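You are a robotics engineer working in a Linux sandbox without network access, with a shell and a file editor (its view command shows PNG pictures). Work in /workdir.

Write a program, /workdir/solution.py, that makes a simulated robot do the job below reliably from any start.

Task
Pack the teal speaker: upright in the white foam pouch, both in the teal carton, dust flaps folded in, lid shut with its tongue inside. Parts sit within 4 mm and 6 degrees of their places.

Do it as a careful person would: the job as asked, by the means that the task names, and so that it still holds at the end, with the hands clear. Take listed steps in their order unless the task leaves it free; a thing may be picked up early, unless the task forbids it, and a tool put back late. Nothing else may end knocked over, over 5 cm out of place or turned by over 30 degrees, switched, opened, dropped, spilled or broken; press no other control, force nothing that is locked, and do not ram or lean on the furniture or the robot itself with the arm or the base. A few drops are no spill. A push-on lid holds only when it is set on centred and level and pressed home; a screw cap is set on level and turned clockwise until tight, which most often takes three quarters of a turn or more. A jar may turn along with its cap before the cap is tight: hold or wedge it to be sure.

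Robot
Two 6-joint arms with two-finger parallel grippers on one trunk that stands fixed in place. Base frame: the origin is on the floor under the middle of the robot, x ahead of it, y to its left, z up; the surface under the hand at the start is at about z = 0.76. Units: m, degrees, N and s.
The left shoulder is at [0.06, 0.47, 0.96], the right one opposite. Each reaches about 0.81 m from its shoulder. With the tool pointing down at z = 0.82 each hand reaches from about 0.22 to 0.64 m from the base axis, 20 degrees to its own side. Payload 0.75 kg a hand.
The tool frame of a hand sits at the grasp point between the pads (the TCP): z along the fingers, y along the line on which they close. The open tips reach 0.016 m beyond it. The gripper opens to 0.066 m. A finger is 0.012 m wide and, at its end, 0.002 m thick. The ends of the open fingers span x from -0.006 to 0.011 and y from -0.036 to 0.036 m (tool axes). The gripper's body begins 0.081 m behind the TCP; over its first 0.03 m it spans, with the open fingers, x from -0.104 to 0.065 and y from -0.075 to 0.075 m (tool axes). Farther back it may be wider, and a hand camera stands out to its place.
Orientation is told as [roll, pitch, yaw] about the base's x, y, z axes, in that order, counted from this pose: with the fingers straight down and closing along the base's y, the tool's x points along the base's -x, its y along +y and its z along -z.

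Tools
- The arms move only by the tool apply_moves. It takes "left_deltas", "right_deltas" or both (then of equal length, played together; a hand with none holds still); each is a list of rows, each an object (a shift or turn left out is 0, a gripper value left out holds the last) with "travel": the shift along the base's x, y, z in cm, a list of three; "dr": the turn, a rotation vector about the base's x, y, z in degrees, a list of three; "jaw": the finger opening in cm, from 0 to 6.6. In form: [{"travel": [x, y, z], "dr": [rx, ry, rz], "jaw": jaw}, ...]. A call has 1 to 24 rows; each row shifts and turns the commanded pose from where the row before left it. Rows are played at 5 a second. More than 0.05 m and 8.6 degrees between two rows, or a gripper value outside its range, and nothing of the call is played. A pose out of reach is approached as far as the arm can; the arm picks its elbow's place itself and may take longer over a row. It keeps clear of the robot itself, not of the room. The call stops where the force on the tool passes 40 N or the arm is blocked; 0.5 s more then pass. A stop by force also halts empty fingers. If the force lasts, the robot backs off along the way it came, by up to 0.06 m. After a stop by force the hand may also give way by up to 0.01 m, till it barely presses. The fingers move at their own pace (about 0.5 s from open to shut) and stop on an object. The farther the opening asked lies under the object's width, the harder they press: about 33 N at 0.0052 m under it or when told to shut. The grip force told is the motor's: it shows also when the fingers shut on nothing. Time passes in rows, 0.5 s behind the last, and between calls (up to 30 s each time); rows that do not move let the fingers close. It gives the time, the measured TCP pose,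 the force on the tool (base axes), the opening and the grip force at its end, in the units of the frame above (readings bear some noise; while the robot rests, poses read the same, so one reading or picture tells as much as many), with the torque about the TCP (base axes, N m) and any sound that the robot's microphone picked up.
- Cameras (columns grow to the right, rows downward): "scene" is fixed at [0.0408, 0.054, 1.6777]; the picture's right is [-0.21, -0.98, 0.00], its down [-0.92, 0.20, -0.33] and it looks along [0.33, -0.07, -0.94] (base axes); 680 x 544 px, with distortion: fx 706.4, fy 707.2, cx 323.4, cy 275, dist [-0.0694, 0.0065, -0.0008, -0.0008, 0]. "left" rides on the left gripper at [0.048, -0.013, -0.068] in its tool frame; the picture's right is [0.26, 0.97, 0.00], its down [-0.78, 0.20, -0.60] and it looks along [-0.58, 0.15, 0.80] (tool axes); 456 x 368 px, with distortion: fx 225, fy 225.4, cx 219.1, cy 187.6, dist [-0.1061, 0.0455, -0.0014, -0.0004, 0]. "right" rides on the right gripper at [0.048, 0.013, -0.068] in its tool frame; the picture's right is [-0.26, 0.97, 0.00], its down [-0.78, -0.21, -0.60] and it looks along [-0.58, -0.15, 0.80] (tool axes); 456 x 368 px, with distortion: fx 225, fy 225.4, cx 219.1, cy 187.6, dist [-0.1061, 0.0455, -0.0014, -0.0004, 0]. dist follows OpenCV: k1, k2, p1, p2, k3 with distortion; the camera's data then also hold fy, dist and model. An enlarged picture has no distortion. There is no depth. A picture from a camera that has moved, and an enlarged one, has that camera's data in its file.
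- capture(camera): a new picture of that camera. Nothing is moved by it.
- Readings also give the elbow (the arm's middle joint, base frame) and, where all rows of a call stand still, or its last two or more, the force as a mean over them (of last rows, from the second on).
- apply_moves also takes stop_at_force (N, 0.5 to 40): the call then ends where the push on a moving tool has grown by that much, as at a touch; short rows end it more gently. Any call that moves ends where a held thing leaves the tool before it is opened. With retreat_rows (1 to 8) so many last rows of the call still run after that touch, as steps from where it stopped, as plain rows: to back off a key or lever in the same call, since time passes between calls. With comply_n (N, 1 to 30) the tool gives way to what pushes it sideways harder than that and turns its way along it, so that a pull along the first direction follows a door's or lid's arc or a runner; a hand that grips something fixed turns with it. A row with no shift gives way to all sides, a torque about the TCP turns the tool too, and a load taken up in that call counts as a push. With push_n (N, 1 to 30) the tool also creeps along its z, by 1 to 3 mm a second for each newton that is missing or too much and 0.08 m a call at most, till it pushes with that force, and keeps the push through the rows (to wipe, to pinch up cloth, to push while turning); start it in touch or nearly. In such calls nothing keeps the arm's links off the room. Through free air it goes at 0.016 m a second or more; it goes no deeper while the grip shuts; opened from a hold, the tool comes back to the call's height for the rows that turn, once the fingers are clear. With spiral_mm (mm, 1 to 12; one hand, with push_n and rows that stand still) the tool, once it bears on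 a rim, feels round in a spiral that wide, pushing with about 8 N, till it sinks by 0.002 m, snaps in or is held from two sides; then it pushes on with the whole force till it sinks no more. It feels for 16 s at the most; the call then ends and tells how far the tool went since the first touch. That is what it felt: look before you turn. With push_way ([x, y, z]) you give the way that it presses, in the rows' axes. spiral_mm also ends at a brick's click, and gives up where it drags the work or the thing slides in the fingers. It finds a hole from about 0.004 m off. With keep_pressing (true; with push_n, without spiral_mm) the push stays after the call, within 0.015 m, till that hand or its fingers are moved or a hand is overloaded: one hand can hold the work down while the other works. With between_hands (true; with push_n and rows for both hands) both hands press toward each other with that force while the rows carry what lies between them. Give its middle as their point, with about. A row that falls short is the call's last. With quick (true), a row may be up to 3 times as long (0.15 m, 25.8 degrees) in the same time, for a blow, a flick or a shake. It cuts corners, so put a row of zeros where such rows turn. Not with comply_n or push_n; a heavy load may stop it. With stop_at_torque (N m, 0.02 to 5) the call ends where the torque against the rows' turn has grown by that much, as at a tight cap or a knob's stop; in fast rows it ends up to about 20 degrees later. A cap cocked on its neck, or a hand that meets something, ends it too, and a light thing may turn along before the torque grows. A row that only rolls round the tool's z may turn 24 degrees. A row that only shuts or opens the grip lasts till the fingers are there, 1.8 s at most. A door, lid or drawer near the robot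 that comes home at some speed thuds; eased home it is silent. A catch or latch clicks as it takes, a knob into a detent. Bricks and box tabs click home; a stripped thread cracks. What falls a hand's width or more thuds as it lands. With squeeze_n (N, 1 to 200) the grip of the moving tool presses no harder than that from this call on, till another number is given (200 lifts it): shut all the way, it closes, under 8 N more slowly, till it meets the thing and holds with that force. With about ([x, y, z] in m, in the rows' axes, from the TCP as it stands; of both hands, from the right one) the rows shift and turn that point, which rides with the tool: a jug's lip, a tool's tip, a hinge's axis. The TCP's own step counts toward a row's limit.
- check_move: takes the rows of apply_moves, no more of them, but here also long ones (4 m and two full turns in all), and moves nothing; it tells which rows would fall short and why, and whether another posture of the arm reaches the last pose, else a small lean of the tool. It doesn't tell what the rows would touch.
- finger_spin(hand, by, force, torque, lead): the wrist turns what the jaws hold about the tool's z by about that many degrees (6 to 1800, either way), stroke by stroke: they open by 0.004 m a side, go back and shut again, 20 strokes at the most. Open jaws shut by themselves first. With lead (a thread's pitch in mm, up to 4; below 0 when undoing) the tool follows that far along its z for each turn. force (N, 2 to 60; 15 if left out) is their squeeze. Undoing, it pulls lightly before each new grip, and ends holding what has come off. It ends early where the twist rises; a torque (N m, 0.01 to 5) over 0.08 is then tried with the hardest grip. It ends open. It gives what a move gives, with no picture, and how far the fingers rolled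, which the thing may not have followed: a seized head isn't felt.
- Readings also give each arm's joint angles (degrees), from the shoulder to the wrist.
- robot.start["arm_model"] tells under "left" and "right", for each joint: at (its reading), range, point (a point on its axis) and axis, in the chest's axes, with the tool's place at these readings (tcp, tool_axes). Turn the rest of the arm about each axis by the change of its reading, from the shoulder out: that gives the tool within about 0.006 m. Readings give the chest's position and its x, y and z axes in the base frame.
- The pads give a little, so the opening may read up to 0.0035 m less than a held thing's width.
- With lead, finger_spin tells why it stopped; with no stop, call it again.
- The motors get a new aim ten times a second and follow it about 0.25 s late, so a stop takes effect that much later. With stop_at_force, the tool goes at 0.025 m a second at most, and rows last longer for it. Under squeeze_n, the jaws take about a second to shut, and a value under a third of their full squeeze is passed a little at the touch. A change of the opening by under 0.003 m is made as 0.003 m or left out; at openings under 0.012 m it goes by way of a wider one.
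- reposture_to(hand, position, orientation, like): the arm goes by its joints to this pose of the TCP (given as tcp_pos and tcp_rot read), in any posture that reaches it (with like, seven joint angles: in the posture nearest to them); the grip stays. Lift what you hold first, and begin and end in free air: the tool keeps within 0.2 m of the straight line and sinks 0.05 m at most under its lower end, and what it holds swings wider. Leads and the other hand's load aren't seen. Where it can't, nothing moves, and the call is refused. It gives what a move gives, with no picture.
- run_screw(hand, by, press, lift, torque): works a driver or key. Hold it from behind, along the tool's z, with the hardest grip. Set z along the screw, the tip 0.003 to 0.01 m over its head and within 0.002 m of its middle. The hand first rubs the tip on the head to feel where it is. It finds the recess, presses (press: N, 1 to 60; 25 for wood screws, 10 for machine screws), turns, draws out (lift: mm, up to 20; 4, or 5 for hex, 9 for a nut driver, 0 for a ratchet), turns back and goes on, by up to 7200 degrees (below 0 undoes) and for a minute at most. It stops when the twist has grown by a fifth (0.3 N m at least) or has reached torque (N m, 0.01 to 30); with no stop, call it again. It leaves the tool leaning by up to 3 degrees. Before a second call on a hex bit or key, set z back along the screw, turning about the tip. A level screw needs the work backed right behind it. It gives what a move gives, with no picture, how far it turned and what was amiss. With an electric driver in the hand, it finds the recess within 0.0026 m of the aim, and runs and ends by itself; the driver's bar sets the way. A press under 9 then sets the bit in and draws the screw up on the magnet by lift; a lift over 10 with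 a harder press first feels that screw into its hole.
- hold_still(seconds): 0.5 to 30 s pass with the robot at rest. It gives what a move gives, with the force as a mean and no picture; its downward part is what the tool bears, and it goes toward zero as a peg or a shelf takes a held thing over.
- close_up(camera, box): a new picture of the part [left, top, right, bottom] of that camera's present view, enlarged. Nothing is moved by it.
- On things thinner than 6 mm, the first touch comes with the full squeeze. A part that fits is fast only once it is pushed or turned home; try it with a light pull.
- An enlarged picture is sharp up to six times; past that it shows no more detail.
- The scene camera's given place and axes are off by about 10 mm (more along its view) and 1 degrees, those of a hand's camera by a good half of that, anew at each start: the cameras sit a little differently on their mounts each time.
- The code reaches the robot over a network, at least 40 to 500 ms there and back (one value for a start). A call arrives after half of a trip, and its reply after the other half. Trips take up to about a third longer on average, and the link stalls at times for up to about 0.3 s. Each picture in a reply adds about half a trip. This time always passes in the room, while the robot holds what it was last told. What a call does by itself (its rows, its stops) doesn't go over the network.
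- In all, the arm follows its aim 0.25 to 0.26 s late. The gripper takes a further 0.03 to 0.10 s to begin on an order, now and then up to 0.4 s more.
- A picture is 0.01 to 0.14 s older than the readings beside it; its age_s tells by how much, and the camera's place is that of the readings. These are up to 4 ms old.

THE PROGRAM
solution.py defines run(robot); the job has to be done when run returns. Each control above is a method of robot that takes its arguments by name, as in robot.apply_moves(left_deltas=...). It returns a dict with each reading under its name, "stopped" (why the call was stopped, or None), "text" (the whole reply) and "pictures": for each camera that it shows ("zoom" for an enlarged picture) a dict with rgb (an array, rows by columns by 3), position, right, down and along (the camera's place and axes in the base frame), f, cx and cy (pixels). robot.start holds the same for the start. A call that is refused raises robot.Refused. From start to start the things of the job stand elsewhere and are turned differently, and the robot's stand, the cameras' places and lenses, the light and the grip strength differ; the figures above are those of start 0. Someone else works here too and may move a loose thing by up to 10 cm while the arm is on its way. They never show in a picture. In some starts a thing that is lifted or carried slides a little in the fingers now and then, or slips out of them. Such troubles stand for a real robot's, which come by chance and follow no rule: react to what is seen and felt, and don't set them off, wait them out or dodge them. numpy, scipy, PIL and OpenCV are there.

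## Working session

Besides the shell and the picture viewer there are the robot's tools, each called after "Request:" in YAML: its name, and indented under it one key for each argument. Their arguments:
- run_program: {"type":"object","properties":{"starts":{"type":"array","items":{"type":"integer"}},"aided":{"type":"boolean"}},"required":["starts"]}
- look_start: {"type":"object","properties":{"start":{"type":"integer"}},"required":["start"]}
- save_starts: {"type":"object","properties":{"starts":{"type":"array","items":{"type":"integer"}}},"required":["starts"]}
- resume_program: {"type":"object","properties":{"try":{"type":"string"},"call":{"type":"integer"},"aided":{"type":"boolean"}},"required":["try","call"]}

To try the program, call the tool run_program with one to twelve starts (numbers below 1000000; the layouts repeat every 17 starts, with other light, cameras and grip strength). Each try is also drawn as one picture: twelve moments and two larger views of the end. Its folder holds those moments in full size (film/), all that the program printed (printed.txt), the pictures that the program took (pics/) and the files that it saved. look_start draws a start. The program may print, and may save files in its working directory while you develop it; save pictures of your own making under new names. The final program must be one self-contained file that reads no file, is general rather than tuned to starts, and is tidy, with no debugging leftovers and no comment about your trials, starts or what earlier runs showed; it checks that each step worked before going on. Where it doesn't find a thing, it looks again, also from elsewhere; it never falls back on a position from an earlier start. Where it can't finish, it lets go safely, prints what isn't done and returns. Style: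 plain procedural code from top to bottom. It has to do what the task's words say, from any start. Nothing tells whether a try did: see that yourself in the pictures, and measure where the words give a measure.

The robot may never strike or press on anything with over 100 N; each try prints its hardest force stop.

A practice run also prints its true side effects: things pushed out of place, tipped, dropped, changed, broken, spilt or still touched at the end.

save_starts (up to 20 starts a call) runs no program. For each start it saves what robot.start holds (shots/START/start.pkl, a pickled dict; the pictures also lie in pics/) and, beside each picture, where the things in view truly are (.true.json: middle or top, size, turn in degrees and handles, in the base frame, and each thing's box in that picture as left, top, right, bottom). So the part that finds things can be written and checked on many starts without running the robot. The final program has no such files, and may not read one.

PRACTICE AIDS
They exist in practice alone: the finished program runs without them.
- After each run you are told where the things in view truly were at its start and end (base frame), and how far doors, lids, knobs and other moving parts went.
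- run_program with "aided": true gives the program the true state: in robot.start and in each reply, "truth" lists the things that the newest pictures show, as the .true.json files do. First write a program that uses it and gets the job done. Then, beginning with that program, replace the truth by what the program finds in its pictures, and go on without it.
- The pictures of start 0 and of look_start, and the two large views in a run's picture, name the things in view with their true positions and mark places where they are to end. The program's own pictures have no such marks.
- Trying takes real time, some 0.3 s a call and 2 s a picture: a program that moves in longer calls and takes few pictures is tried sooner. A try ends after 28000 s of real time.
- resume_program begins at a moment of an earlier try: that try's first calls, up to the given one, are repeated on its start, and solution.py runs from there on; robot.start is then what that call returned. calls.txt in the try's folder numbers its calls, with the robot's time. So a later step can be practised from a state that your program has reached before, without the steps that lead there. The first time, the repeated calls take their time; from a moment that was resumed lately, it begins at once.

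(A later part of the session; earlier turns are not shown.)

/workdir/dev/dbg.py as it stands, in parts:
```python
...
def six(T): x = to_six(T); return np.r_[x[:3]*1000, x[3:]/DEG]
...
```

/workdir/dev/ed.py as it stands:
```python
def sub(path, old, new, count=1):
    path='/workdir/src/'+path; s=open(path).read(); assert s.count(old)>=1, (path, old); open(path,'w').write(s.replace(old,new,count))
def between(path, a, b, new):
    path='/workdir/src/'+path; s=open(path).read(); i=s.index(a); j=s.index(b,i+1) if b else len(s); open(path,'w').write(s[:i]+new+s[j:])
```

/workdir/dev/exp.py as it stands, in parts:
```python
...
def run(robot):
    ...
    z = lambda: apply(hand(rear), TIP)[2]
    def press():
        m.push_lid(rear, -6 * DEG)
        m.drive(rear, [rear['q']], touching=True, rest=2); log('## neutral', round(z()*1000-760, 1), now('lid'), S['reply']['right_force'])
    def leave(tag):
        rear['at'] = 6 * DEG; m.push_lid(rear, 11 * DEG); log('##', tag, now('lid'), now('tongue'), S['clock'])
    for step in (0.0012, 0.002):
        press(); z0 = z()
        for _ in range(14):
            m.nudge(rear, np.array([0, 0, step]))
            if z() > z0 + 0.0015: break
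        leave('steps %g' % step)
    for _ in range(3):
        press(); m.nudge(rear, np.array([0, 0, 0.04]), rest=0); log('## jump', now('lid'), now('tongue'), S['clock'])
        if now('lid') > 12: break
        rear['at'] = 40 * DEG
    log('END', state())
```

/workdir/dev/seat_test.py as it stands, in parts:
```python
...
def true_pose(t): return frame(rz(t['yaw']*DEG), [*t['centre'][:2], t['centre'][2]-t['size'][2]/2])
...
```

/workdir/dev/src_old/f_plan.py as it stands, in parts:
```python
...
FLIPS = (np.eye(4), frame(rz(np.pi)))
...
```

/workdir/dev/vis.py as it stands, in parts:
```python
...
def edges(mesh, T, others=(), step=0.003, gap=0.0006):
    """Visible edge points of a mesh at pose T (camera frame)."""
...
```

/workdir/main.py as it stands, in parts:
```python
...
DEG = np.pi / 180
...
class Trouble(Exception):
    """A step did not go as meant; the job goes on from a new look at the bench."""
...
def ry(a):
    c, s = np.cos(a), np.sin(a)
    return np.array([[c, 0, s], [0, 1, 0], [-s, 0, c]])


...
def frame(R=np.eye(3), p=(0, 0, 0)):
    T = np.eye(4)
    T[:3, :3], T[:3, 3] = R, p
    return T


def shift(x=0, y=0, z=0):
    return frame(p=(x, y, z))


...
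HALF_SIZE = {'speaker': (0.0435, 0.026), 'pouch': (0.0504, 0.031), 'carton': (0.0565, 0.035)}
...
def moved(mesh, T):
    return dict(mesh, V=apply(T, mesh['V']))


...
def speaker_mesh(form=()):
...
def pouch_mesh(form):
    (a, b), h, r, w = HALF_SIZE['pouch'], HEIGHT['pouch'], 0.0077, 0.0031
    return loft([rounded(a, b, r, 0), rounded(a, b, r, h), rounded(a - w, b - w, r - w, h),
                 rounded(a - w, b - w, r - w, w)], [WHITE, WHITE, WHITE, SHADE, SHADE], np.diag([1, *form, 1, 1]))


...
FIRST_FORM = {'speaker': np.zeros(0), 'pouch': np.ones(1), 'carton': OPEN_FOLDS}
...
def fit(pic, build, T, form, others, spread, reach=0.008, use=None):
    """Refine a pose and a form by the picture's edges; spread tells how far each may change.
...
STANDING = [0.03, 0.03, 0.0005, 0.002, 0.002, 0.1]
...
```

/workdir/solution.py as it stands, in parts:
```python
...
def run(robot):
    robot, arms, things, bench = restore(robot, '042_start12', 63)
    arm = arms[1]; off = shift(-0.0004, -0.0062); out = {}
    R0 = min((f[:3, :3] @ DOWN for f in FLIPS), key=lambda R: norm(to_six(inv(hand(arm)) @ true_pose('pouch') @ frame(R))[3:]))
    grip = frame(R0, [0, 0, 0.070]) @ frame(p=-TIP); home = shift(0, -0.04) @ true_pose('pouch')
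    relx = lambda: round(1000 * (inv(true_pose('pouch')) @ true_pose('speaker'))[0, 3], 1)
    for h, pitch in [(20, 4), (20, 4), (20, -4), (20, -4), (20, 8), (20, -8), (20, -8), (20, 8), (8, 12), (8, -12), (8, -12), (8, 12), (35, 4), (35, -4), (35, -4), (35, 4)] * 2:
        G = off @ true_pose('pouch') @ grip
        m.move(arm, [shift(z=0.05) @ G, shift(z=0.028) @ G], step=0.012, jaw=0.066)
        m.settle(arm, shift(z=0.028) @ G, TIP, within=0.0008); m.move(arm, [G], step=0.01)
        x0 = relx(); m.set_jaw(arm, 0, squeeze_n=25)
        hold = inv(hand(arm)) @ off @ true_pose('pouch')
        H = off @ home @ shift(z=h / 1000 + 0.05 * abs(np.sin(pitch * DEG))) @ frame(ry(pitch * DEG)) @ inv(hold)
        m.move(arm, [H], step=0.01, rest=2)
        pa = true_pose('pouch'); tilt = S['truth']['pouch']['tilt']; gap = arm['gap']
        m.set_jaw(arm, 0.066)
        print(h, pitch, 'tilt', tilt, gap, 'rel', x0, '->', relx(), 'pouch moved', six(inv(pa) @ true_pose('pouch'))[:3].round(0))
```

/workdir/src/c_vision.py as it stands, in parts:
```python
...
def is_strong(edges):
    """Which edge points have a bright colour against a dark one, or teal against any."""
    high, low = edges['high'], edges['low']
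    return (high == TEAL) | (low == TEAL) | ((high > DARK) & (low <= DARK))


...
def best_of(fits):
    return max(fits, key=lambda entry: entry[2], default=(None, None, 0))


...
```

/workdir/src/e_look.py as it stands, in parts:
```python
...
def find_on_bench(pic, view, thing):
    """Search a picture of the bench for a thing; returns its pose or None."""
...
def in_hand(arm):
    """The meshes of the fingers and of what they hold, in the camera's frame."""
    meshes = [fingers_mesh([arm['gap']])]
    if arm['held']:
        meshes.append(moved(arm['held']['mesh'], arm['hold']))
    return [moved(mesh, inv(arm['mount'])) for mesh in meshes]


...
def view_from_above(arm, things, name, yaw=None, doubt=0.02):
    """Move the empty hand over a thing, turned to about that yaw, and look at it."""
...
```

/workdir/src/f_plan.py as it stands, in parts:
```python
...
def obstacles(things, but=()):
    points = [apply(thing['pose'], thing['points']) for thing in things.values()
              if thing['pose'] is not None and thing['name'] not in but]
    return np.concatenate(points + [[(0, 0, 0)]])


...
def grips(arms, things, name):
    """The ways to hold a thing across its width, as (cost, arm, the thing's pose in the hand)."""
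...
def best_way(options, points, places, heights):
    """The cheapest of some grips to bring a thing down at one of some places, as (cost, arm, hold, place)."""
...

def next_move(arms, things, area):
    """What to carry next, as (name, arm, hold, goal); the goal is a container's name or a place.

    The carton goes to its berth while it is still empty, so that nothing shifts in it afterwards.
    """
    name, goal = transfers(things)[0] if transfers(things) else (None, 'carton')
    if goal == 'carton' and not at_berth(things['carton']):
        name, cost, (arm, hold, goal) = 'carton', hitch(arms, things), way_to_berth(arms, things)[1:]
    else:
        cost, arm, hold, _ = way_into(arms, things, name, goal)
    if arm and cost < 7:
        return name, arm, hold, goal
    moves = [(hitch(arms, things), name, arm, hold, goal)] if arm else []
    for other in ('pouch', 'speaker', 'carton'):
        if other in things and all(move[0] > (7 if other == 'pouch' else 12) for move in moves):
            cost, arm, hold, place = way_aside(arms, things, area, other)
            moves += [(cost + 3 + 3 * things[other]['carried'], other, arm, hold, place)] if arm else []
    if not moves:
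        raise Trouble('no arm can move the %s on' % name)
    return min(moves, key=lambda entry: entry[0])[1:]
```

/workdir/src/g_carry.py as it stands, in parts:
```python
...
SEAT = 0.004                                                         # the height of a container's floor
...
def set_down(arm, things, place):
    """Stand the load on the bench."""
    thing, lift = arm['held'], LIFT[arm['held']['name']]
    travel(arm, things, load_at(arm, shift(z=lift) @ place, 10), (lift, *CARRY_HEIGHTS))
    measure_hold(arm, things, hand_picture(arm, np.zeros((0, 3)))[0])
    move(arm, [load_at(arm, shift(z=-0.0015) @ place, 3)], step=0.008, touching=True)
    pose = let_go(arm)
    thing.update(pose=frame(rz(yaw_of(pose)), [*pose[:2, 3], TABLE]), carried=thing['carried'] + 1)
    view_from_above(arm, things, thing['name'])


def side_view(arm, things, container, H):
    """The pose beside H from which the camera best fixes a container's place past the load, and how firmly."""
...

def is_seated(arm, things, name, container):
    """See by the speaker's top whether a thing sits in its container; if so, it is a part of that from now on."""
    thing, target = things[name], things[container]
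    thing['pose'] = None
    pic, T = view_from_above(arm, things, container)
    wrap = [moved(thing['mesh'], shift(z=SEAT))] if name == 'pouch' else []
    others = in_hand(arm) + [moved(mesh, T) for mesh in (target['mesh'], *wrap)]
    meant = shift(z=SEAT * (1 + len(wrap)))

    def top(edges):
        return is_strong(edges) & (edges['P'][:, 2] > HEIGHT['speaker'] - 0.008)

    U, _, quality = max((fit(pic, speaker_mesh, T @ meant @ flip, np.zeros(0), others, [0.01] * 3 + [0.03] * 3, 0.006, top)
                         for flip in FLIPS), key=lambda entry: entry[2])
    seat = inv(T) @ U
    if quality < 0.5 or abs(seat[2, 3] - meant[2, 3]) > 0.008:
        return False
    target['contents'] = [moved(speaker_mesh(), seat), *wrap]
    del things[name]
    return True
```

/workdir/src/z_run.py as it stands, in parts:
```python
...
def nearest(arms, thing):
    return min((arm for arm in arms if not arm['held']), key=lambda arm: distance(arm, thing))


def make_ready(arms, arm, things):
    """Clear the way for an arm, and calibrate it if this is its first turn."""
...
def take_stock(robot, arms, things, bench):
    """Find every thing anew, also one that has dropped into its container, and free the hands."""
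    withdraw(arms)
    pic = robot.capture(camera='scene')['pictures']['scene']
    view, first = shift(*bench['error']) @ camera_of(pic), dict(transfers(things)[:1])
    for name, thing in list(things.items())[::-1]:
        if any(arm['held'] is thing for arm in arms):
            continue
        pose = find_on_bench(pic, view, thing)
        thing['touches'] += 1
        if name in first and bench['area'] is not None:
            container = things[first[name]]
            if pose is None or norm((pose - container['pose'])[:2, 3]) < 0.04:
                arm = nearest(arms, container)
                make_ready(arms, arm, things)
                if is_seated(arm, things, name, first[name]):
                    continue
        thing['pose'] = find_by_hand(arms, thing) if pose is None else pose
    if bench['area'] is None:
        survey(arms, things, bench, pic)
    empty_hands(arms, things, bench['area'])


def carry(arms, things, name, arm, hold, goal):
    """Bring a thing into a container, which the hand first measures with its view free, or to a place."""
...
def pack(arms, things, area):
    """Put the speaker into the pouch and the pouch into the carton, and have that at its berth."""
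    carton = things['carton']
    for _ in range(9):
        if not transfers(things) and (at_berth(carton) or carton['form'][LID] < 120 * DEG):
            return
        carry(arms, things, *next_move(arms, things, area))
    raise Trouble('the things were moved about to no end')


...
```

Request:
resume_program:
  try: "042_start12"
  call: 63
  aided: true

```text
start 12: the program ran to its end; ended at 519 s after 240 calls; force stops 0; side effects: none; picture: runs/050_start12/film.png
truly, at the start (base frame, m): teal carton middle [0.428, 0.175, 0.819], turned 22.0 degrees; white foam pouch middle [0.323, 0.024, 0.805], turned -114.0 degrees; teal speaker middle [0.308, -0.187, 0.808], turned 155.0 degrees; right teal dust flap middle [0.366, 0.149, 0.889], turned to 132.0 degrees (shut 0.0, open 90.0); tongue of the teal carton middle [0.457, 0.101, 0.926], turned to 100.0 degrees (shut 90.0, open 0.0); teal carton lid middle [0.45, 0.12, 0.899], turned to 140.1 degrees (shut 0.0, open 90.0); volume knob middle [0.563, -0.087, 0.85], turned to 60.0 degrees (shut 0.0, open 120.0); power key middle [0.562, -0.114, 0.846], slid to -0.0 (shut 0.0, open 0.002); left teal dust flap middle [0.491, 0.198, 0.889], turned to 132.0 degrees (shut 0.0, open 90.0); power key middle [0.557, 0.006, 0.846], slid to -0.0 (shut 0.0, open 0.002); volume knob middle [0.554, 0.033, 0.85], turned to 60.0 degrees (shut 0.0, open 120.0); volume knob middle [0.565, -0.207, 0.85], turned to 60.0 degrees (shut 0.0, open 120.0); carrying strap middle [0.558, -0.036, 0.809], turned to -0.0 degrees (shut 0.0, open 180.0); carrying strap middle [0.555, -0.156, 0.809], turned to -0.0 degrees (shut 0.0, open 180.0); portable speaker middle [0.56, -0.112, 0.802], turned -96.0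 degrees; portable speaker middle [0.555, 0.008, 0.802], turned -86.0 degrees
truly, at the end (base frame, m): teal carton middle [0.428, 0.175, 0.819], turned 22.0 degrees; white foam pouch middle [0.317, -0.01, 0.805], turned -112.0 degrees; teal speaker middle [0.316, -0.01, 0.812], turned -112.0 degrees; right teal dust flap middle [0.366, 0.149, 0.889], turned to 132.0 degrees (shut 0.0, open 90.0); tongue of the teal carton middle [0.457, 0.101, 0.926], turned to 100.0 degrees (shut 90.0, open 0.0); teal carton lid middle [0.45, 0.12, 0.899], turned to 140.1 degrees (shut 0.0, open 90.0); power key middle [0.557, 0.006, 0.846], slid to -0.0 (shut 0.0, open 0.002); volume knob middle [0.554, 0.033, 0.85], turned to 60.0 degrees (shut 0.0, open 120.0); portable speaker middle [0.555, 0.008, 0.802], turned -86.0 degrees; volume knob middle [0.563, -0.087, 0.85], turned to 60.0 degrees (shut 0.0, open 120.0); power key middle [0.562, -0.114, 0.846], slid to -0.0 (shut 0.0, open 0.002); portable speaker middle [0.56, -0.112, 0.802], turned -96.0 degrees; left teal dust flap middle [0.491, 0.198, 0.889], turned to 132.0 degrees (shut 0.0, open 90.0); volume knob middle [0.565, -0.207, 0.85], turned to 60.0 degrees (shut 0.0, open 120.0); left dust flap middle [0.623, 0.106, 0.894], turned to 90.0 degrees (shut 0.0, open 90.0); power key middle [0.567, -0.234, 0.846], slid to -0.0 (shut 0.0, open 0.002)
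truly, parts that move: right teal dust flap turns from 0 (shut) to 90 (open) degrees: 132 at the start, 132 to 132 on the way, 132 at the end; tongue of the teal carton turns from 90 (shut) to 0 (open) degrees: 100 at the start, 100 to 100 on the way, 100 at the end; teal carton lid turns from 0 (shut) to 90 (open) degrees: 140.1 at the start, 140.1 to 140.1 on the way, 140.1 at the end; volume knob turns from 0 (shut) to 120 (open) degrees: 60 at the start, 60 to 60 on the way, 60 at the end; power key slides from 0 (shut) to 2 (open) mm: -0 at the start, -0 to -0 on the way, -0 at the end; left teal dust flap turns from 0 (shut) to 90 (open) degrees: 132 at the start, 132 to 132 on the way, 132 at the end; volume knob turns from 0 (shut) to 120 (open) degrees: 60 at the start, 60 to 60 on the way, 60 at the end; volume knob turns from 0 (shut) to 120 (open) degrees: 60 at the start, 60 to 60 on the way, 60 at the end
20 4 tilt 4 0.0568 rel -4.6 -> -3.2 pouch moved [ -2.  -2. -21.]
20 4 tilt 4 0.0568 rel -3.2 -> -1.3 pouch moved [ -4.  -1. -20.]
20 -4 tilt 4 0.0568 rel -1.3 -> -2.2 pouch moved [  3.   0. -19.]
20 -4 tilt 4 0.0568 rel -2.2 -> -3.1 pouch moved [  2.  -1. -18.]
20 8 tilt 7 0.0568 rel -3.1 -> -1.8 pouch moved [ -6.  -2. -25.]
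20 -8 tilt 8 0.0564 rel -1.8 -> -2.2 pouch moved [  4.   2. -22.]
20 -8 tilt 9 0.0568 rel -2.2 -> -3.1 pouch moved [  4.  -1. -23.]
20 8 tilt 7 0.0564 rel -3.1 -> 0.9 pouch moved [ -3.  -0. -24.]
8 12 tilt 11 0.0568 rel 0.9 -> 4.0 pouch moved [ -4.  -1. -15.]
8 -12 tilt 12 0.0568 rel 4.0 -> -0.9 pouch moved [  5.   0. -13.]
8 -12 tilt 12 0.0568 rel -0.9 -> -4.5 pouch moved [  4.  -0. -13.]
8 12 tilt 11 0.0568 rel -4.5 -> 0.0 pouch moved [ -4.  -1. -15.]
35 4 tilt 4 0.0568 rel 0.0 -> -0.9 pouch moved [ -2.  -2. -34.]
35 -4 tilt 4 0.0568 rel -0.9 -> -3.2 pouch moved [  2.  -0. -34.]
35 -4 tilt 4 0.0568 rel -3.2 -> -3.2 pouch moved [  1.   0. -34.]
35 4 tilt 4 0.0568 rel -3.2 -> -1.3 pouch moved [ -4.  -1. -35.]
20 4 tilt 3 0.0568 rel -1.3 -> -2.2 pouch moved [ -3.  -1. -18.]
20 4 tilt 3 0.0568 rel -2.2 -> -0.0 pouch moved [ -3.  -0. -20.]
20 -4 tilt 4 0.0568 rel -0.0 -> -0.0 pouch moved [  3.   0. -19.]
20 -4 tilt 4 0.0568 rel -0.0 -> -1.3 pouch moved [  4.  -1. -18.]
20 8 tilt 7 0.0568 rel -1.3 -> 0.0 pouch moved [ -3.  -0. -23.]
20 -8 tilt 9 0.0568 rel 0.0 -> -0.9 pouch moved [  1.   2. -21.]
20 -8 tilt 8 0.0568 rel -0.9 -> -2.7 pouch moved [  3.  -1. -21.]
20 8 tilt 8 0.0568 rel -2.7 -> -0.9 pouch moved [ -8.  -2. -25.]
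8 12 tilt 11 0.0568 rel -0.9 -> -0.0 pouch moved [ -4.  -2. -15.]
8 -12 tilt 12 0.0564 rel 0.9 -> 0.0 pouch moved [  3.   0. -13.]
8 -12 tilt 12 0.0568 rel 0.0 -> -4.5 pouch moved [  5.   1. -13.]
8 12 tilt 11 0.0564 rel -4.5 -> -1.9 pouch moved [ -4.  -1. -15.]
35 4 tilt 4 0.0568 rel -1.9 -> 0.4 pouch moved [ -3.  -1. -35.]
35 -4 tilt 5 0.0568 rel 0.4 -> 0.9 pouch moved [  4.   2. -35.]
35 -4 tilt 5 0.0568 rel 0.9 -> 0.0 pouch moved [  4.  -3. -34.]
35 4 tilt 3 0.0568 rel 0.0 -> 0.4 pouch moved [ -4.  -2. -34.]
```

```bash
cd /workdir
python3 - <<'EOF'
s = open('solution.py').read()
a = s.index("    for h, pitch in"); b = s.index("\n", a)
s = s[:a] + "    for h, size in [(1, 8), (1, 12), (1, 16), (6, 8), (6, 12), (6, 16)] * 5:\n        pitch = size * (1 if relx() < 0 else -1)" + s[b:]
s = s.replace("        print(h, pitch, 'tilt', tilt, gap, 'rel', x0, '->', relx(), 'pouch moved', six(inv(pa) @ true_pose('pouch'))[:3].round(0))", "        out.setdefault((h, size), []).append((float(x0), float(round((relx() - x0) * np.sign(pitch), 1))))\n    for k, v in out.items(): print(k, v)")
open('solution.py', 'w').write(s)
EOF
```

```text
(no output)
```

Request:
resume_program:
  try: "042_start12"
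  call: 63
  aided: true

```text
start 12: the program ran to its end; ended at 539 s after 226 calls; force stops 0; side effects: pouch is still touched; picture: runs/051_start12/film.png
truly, at the start (base frame, m): teal carton middle [0.428, 0.175, 0.819], turned 22.0 degrees; white foam pouch middle [0.323, 0.024, 0.805], turned -114.0 degrees; teal speaker middle [0.308, -0.187, 0.808], turned 155.0 degrees; right teal dust flap middle [0.366, 0.149, 0.889], turned to 132.0 degrees (shut 0.0, open 90.0); tongue of the teal carton middle [0.457, 0.101, 0.926], turned to 100.0 degrees (shut 90.0, open 0.0); teal carton lid middle [0.45, 0.12, 0.899], turned to 140.1 degrees (shut 0.0, open 90.0); volume knob middle [0.563, -0.087, 0.85], turned to 60.0 degrees (shut 0.0, open 120.0); power key middle [0.562, -0.114, 0.846], slid to -0.0 (shut 0.0, open 0.002); left teal dust flap middle [0.491, 0.198, 0.889], turned to 132.0 degrees (shut 0.0, open 90.0); power key middle [0.557, 0.006, 0.846], slid to -0.0 (shut 0.0, open 0.002); volume knob middle [0.554, 0.033, 0.85], turned to 60.0 degrees (shut 0.0, open 120.0); volume knob middle [0.565, -0.207, 0.85], turned to 60.0 degrees (shut 0.0, open 120.0); carrying strap middle [0.558, -0.036, 0.809], turned to -0.0 degrees (shut 0.0, open 180.0); carrying strap middle [0.555, -0.156, 0.809], turned to -0.0 degrees (shut 0.0, open 180.0); portable speaker middle [0.56, -0.112, 0.802], turned -96.0 degrees; portable speaker middle [0.555, 0.008, 0.802], turned -86.0 degrees
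truly, at the end (base frame, m): teal carton middle [0.428, 0.175, 0.819], turned 22.0 degrees; white foam pouch middle [0.314, -0.019, 0.805], turned -114.0 degrees; teal speaker middle [0.314, -0.019, 0.812], turned -115.0 degrees; right teal dust flap middle [0.366, 0.149, 0.889], turned to 132.0 degrees (shut 0.0, open 90.0); tongue of the teal carton middle [0.457, 0.101, 0.926], turned to 100.0 degrees (shut 90.0, open 0.0); teal carton lid middle [0.45, 0.12, 0.899], turned to 140.1 degrees (shut 0.0, open 90.0); power key middle [0.557, 0.006, 0.846], slid to -0.0 (shut 0.0, open 0.002); volume knob middle [0.554, 0.033, 0.85], turned to 60.0 degrees (shut 0.0, open 120.0); portable speaker middle [0.555, 0.008, 0.802], turned -86.0 degrees; volume knob middle [0.563, -0.087, 0.85], turned to 60.0 degrees (shut 0.0, open 120.0); power key middle [0.562, -0.114, 0.846], slid to -0.0 (shut 0.0, open 0.002); portable speaker middle [0.56, -0.112, 0.802], turned -96.0 degrees; left teal dust flap middle [0.491, 0.198, 0.889], turned to 132.0 degrees (shut 0.0, open 90.0); volume knob middle [0.565, -0.207, 0.85], turned to 60.0 degrees (shut 0.0, open 120.0); power key middle [0.567, -0.234, 0.846], slid to -0.0 (shut 0.0, open 0.002); portable speaker middle [0.565, -0.232, 0.802], turned -87.0 degrees
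truly, parts that move: right teal dust flap turns from 0 (shut) to 90 (open) degrees: 132 at the start, 132 to 132 on the way, 132 at the end; tongue of the teal carton turns from 90 (shut) to 0 (open) degrees: 100 at the start, 100 to 100 on the way, 100 at the end; teal carton lid turns from 0 (shut) to 90 (open) degrees: 140.1 at the start, 140.1 to 140.1 on the way, 140.1 at the end; volume knob turns from 0 (shut) to 120 (open) degrees: 60 at the start, 60 to 60 on the way, 60 at the end; power key slides from 0 (shut) to 2 (open) mm: -0 at the start, -0 to -0 on the way, -0 at the end; left teal dust flap turns from 0 (shut) to 90 (open) degrees: 132 at the start, 132 to 132 on the way, 132 at the end; volume knob turns from 0 (shut) to 120 (open) degrees: 60 at the start, 60 to 60 on the way, 60 at the end; volume knob turns from 0 (shut) to 120 (open) degrees: 60 at the start, 60 to 60 on the way, 60 at the end
(1, 8) [(-4.6, 2.4), (2.6, 0.4), (-2.2, 0.0), (0.0, -0.0), (3.6, 2.3)]
(1, 12) [(-2.6, 1.3), (2.2, 4.0), (-0.9, 0.0), (0.0, 2.2), (1.3, 3.9)]
(1, 16) [(-1.3, 0.4), (-1.8, 3.6), (-0.9, 5.4), (-2.2, 4.4), (-2.6, 4.8)]
(6, 8) [(-0.9, 1.8), (0.9, 1.8), (4.5, 2.3), (1.3, 1.3), (2.2, 2.2)]
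(6, 12) [(1.3, 4.9), (-0.9, 3.1), (2.2, -0.0), (0.0, 3.6), (-0.0, 4.5)]
(6, 16) [(-3.6, 6.2), (2.2, 4.4), (2.2, 2.2), (-3.6, 7.2), (-4.5, 4.5)]
```

```bash
cd /workdir
cat > /tmp/e2.py <<'EOF'
import sys; sys.path.insert(0, 'dev')
from ed import *
s = open('src/g_carry.py').read()
s = s[:s.index("def is_seated(")] + '''def shows_speaker(arm, things, container):
    """Look for the knob and key of a speaker that stands on a container's floor, and note its seat there."""
    pic, T = view_from_above(arm, things, container)
    wrap = [moved(pouch_mesh(FIRST_FORM['pouch']), shift(z=SEAT))] if container == 'carton' else []
    others = in_hand(arm) + [moved(mesh, T) for mesh in (things[container]['mesh'], *wrap)]

    def controls(edges):
        return is_strong(edges) & (np.abs(edges['P'][:, :2]) < [0.03, 0.015]).all(1)

    U, _, quality = best_of(fit(pic, speaker_mesh, T @ shift(z=SEAT * (1 + len(wrap))) @ flip, np.zeros(0), others,
                                STANDING, 0.007, controls) for flip in FLIPS)
    seat = inv(T) @ U
    if quality < 0.55 or norm(seat[:2, 3]) > 0.012:
        return False
    things[container].update(contents=[moved(speaker_mesh(), seat), *wrap], seat=seat)
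    return True


def is_seated(arm, things, name, container):
    """See whether a thing sits in its container; if so, it is a part of that from now on."""
    things[name]['pose'] = None
    if shows_speaker(arm, things, container):
        del things[name]
    return name not in things


'''
open('src/g_carry.py', 'w').write(s)
sub('g_carry.py', """    view_from_above(arm, things, thing['name'])


def side_view""", """    if not thing['contents']:
        view_from_above(arm, things, thing['name'])
    elif not shows_speaker(arm, things, thing['name']):
        raise Trouble('the speaker is not seen in the %s' % thing['name'])


def side_view""")
sub('f_plan.py', '''def next_move(arms''', '''def centring_move(arms, things):
    """A move, as below, for a speaker that has come to rest near an end of the pouch, or else None.

    The pouch is let fall a few millimetres with one end low; the speaker then slides towards that end.
    """
    pouch = things.get('pouch')
    if not pouch or not pouch['contents'] or abs(pouch['seat'][0, 3]) < 0.0023 or pouch['carried'] > 5:
        return None
    slant = np.clip(-pouch['seat'][0, 3] / 0.0003, -12, 12) * DEG
    place = pouch['pose'] @ frame(ry(slant), [0, 0, 0.0075 + HALF_SIZE['pouch'][0] * abs(slant)])
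    way = best_way(grips(arms, things, 'pouch'), obstacles(things, but=['pouch']), [place], (0.02, 0))
    return ('pouch', *way[1:]) if way[0] < 15 else None


def next_move(arms''')
sub('z_run.py', """    for _ in range(9):
        if not transfers""", """    for _ in range(14):
        if not transfers""")
sub('z_run.py', "carry(arms, things, *next_move(arms, things, area))", "carry(arms, things, *(centring_move(arms, things) or next_move(arms, things, area)))")
sub('z_run.py', """        pose = find_on_bench(pic, view, thing)
        thing['touches'] += 1
        if name in first and bench['area'] is not None:
            container = things[first[name]]
            if pose is None or norm((pose - container['pose'])[:2, 3]) < 0.04:
                arm = nearest(arms, container)
                make_ready(arms, arm, things)
                if is_seated(arm, things, name, first[name]):
                    continue
        thing['pose']""", """        thing['touches'] += 1
        if name in first and bench['area'] is not None and things[first[name]]['pose'] is not None:
            arm, thing['pose'] = nearest(arms, things[first[name]]), None
            make_ready(arms, arm, things)
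            if is_seated(arm, things, name, first[name]):
                continue
        pose = find_on_bench(pic, view, thing)
        thing['pose']""")
EOF
python3 /tmp/e2.py; sh dev/build.sh; grep -n "bench" runs/042_start11/dbg.txt | sed -n 4,9p | cut -c1-150; sed -n 1,80p dev/mock.py
```

```text
94:[129] bench carton fit 74 q0.33 [355. 123.   5.] car [347, 131, 819] 6.0 t0
95:[129] bench pouch fit 82 q0.45 [345.  56.   5.] pou [346, 130, 809] -175.0 t0
113:[155] bench carton fit 95 q0.35 [294. -80.  -0.] car [287, -74, 819] 0.0 t0
114:[155] bench pouch fit 103 q0.50 [ 273. -160.   -0.] pou [286, -75, 809] 180.0 t0
132:[179] bench carton fit 116 q0.40 [357. 133.   5.] car [348, 142, 819] 6.0 t0
133:[179] bench pouch fit 124 q0.45 [347.  67.   5.] pou [348, 141, 809] -174.0 t0
"""A kinematic stand-in for the simulator: renders the program's own meshes. For logic tests only."""
import sys, json, pickle, copy; sys.path.insert(0, '/workdir')
import numpy as np, cv2
import main as m
from main import *
COL = {DARK: (35, 35, 38), SHADE: (120, 120, 118), WHITE: (235, 235, 230), TEAL: (10, 170, 165)}
N = {'teal carton': 'carton', 'white foam pouch': 'pouch', 'teal speaker': 'speaker'}
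def render(meshes, view, f, cx, cy, size, edge):
    w, h = size; S = 2; img = np.zeros((h*S, w*S, 3), np.uint8); img[:] = (150, 120, 80); zb = np.zeros((h*S, w*S), np.float32)
    table = slab(rect(edge, 0.9, -0.7, 0.7), TABLE-0.02, TABLE, [DARK]*3)
    u, v = np.meshgrid((np.arange(w*S)-(S-1)/2)/S, (np.arange(h*S)-(S-1)/2)/S)
    d = np.stack([(u-cx)/f, (v-cy)/f, np.ones_like(u)], -1).astype(np.float32) @ np.float32(view[:3, :3].T)
    t = (TABLE-view[2, 3])/np.minimum(d[..., 2], -1e-6); img[view[0, 3]+t*d[..., 0] > edge] = (48, 46, 46)
    mesh = moved(join(meshes), inv(view)); C = mesh['V'][mesh['F']]
    for c, col in zip(C, mesh['C']):
        vol = np.linalg.det(c)
        if vol >= 0 or c[:, 2].max() < 0.005: continue
        if c[:, 2].min() < 0.003: x0, y0, x1, y1 = 0, 0, w*S, h*S
        else:
            p = (c[:, :2]/c[:, 2:]*f+[cx, cy])*S
            x0, y0 = np.maximum(p.min(0)-2, 0).astype(int); x1, y1 = np.minimum(p.max(0)+3, [w*S, h*S]).astype(int)
        if x1 <= x0 or y1 <= y0: continue
        X, Y = np.float32((u[0, x0:x1]-cx)/f)[None], np.float32((v[y0:y1, 0]-cy)/f)[:, None]
        e = [np.cross(c[i], c[i-1]) for i in range(3)]; a, b, cc = (np.float32(k[0])*X+np.float32(k[1])*Y+np.float32(k[2]) for k in e)
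        near = (a+b+cc)/np.float32(-vol); ok = (a >= 0) & (b >= 0) & (cc >= 0) & (near > zb[y0:y1, x0:x1])
        zb[y0:y1, x0:x1][ok] = near[ok]; img[y0:y1, x0:x1][ok] = (12, 12, 12) if col == 99 else COL[col]
    return cv2.resize(img, (w, h), interpolation=cv2.INTER_AREA)
class Mock:
    class Refused(Exception): pass
    def __init__(s, layout, hook=None, edge=0.2):
        s.start = pickle.load(open(f'/workdir/shots/{layout}/start.pkl', 'rb')); s.hook = hook; s.edge = edge
        s.pose = {N[t['name']]: frame(rz(t['yaw']*DEG), [*t['centre'][:2], TABLE]) for t in json.load(open(f'/workdir/shots/{layout}/pics/000_scene.true.json'))['things'] if t['name'] in N}
        s.folds = OPEN_FOLDS.copy(); s.inside = {}; s.clock = 0; s.n = 0; s.held = {}; s.events = []
        s.tool = {k: tool_read(s.start, k) for k in ('left', 'right')}; s.gap = {k: WIDE for k in s.tool}
        s.given = {k: inv(s.tool[k]) @ camera_of(s.start['pictures'][k]) for k in s.tool}
        s.mount = {k: s.given[k] @ shift(0.004, -0.003, 0.002) for k in s.tool}
        s.arm = {k: new_arm(s, k) for k in s.tool}
        s.cmd = dict(s.tool); s.q = {k: a['q'].copy() for k, a in s.arm.items()}; s.rng = np.random.default_rng(layout)
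        for p in s.start['pictures'].values(): p.pop('dist', None); p.pop('fy', None)
    def place(s, n, T):
        for k, c in s.inside.items():
            if c == n: s.place(k, T @ inv(s.pose[n]) @ s.pose[k])
        s.pose[n] = T
    def reply(s, **k):
        r = dict(stopped=None, text='', clock=round(s.clock, 1), **k); s.n += 1
        for side, T in s.tool.items():
            r[side+'_tcp_pos'] = T[:3, 3].round(4).tolist(); r[side+'_tcp_rot'] = Rotation.from_matrix(T[:3, :3] @ DOWN).as_euler('xyz', degrees=True).round(1).tolist()
            r[side+'_grip_width'] = s.gap[side]; r[side+'_force'] = [0, 0, 0]
        r['truth'] = [dict(name=k, centre=(s.pose[n][:3, 3]+[0, 0, HEIGHT[n]/2]).tolist(), size=[0, 0, HEIGHT[n]], yaw=round(yaw_of(s.pose[n])/DEG), tilt=round(tilt_of(s.pose[n])/DEG)) for k, n in N.items()]
        if s.hook: s.hook(s)
        return r
    def drop(s, side):
        n, _ = s.held.pop(side); T = s.pose[n]; z = TABLE
        for c in ('pouch', 'carton'):
            if c != n and s.inside.get(c) != n and norm((s.pose[c]-T)[:2, 3]) < 0.02 and n != 'carton' and n not in s.inside:
                s.inside[n] = c; z = s.pose[c][2, 3]+SEAT
        s.events.append(f'{n} falls {(T[2,3]-z)*1000:.0f} into {s.inside.get(n)}'); s.place(n, frame(rz(yaw_of(T)), [*T[:2, 3], z]))
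    def apply_moves(s, left_deltas=None, right_deltas=None, **k):
        for side, rows in (('left', left_deltas), ('right', right_deltas)):
            for row in rows or []:
                t, d = np.array(row.get('travel', [0, 0, 0]))/100, np.array(row.get('dr', [0, 0, 0]))*DEG
                assert len(rows) <= 24 and norm(t) <= 0.05 and norm(d) <= 8.6*DEG and 0 <= row.get('jaw', 1) <= 6.6000001
                s.cmd[side] = frame(turn(d) @ s.cmd[side][:3, :3], s.cmd[side][:3, 3]+t); s.clock += 0.2
                qc = inverse(s.arm[side], s.cmd[side]); P = np.array([.27, .92, .2, .1, .25, .15])*DEG
                if qc[2] < 13*DEG or (np.abs(qc[[3, 5]]) > 175*DEG).any(): s.events.append(f'limit {np.round(qc/DEG)}')
                s.q[side] = np.clip(s.q[side], qc-P, qc+P)+s.rng.normal(0, 0.03*DEG, 6); T = s.tool[side] = forward(s.arm[side], s.q[side])
                if side in s.held: s.place(s.held[side][0], T @ s.held[side][1])
                if 'jaw' in row:
                    if side in s.held:
                        if row['jaw']/100 > s.gap[side]: s.drop(side); s.gap[side] = row['jaw']/100
                    else:
                        s.gap[side] = row['jaw']/100
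                        for n in ('pouch', 'speaker'):
                            p = apply(inv(s.pose[n]) @ T, TIP)
                            if row['jaw'] < 5 and abs(p[0]) < 0.03 and abs(p[1]) < 0.008 and 0.03 < p[2] < HEIGHT[n]-0.004 and side not in s.held:
                                s.held[side] = (n, inv(T) @ s.pose[n]); s.gap[side] = 2*HALF_SIZE[n][1]; s.inside.pop(n, None)
                        p = apply(inv(s.pose['carton']) @ T, TIP)
                        if row['jaw'] < 0.3 and side not in s.held and abs(p[0]) < 0.03 and abs(p[1]-0.034) < 0.008 and 0.09 < p[2] < 0.112 and T[2, 2] < -0.9:
                            s.held[side] = ('carton', inv(T) @ s.pose['carton']); s.gap[side] = 0.001
                s.touch(side)
```

```bash
cd /workdir && ls && ls dev src && wc -l src/*.py main.py
```

```text
__pycache__
dev
main.py
pics
runs
shots
solution.py
src
start0
dev:
__pycache__
ba.py
build.sh
dbg.py
drop_an.py
ed.py
exp.py
find_test.py
fing.py
fing2.py
kin.py
lib.py
lid.sh
main_042.py
main_old.py
mock.py
mock_sol.py
mont.py
off.py
plan_rand.py
plan_test.py
probe_an.py
seat_test.py
show.sh
sol_dbg.py
sol_fold1.py
src_old
t1.py
topview.py
tuck_an.py
vis.py

src:
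a_base.py
b_shapes.py
c_vision.py
d_arm.py
e_look.py
f_plan.py
g_carry.py
h_fold.py
z_run.py
    87 src/a_base.py
   116 src/b_shapes.py
   222 src/c_vision.py
   212 src/d_arm.py
   262 src/e_look.py
   184 src/f_plan.py
   174 src/g_carry.py
   238 src/h_fold.py
   123 src/z_run.py
  1618 main.py
  3236 total
```

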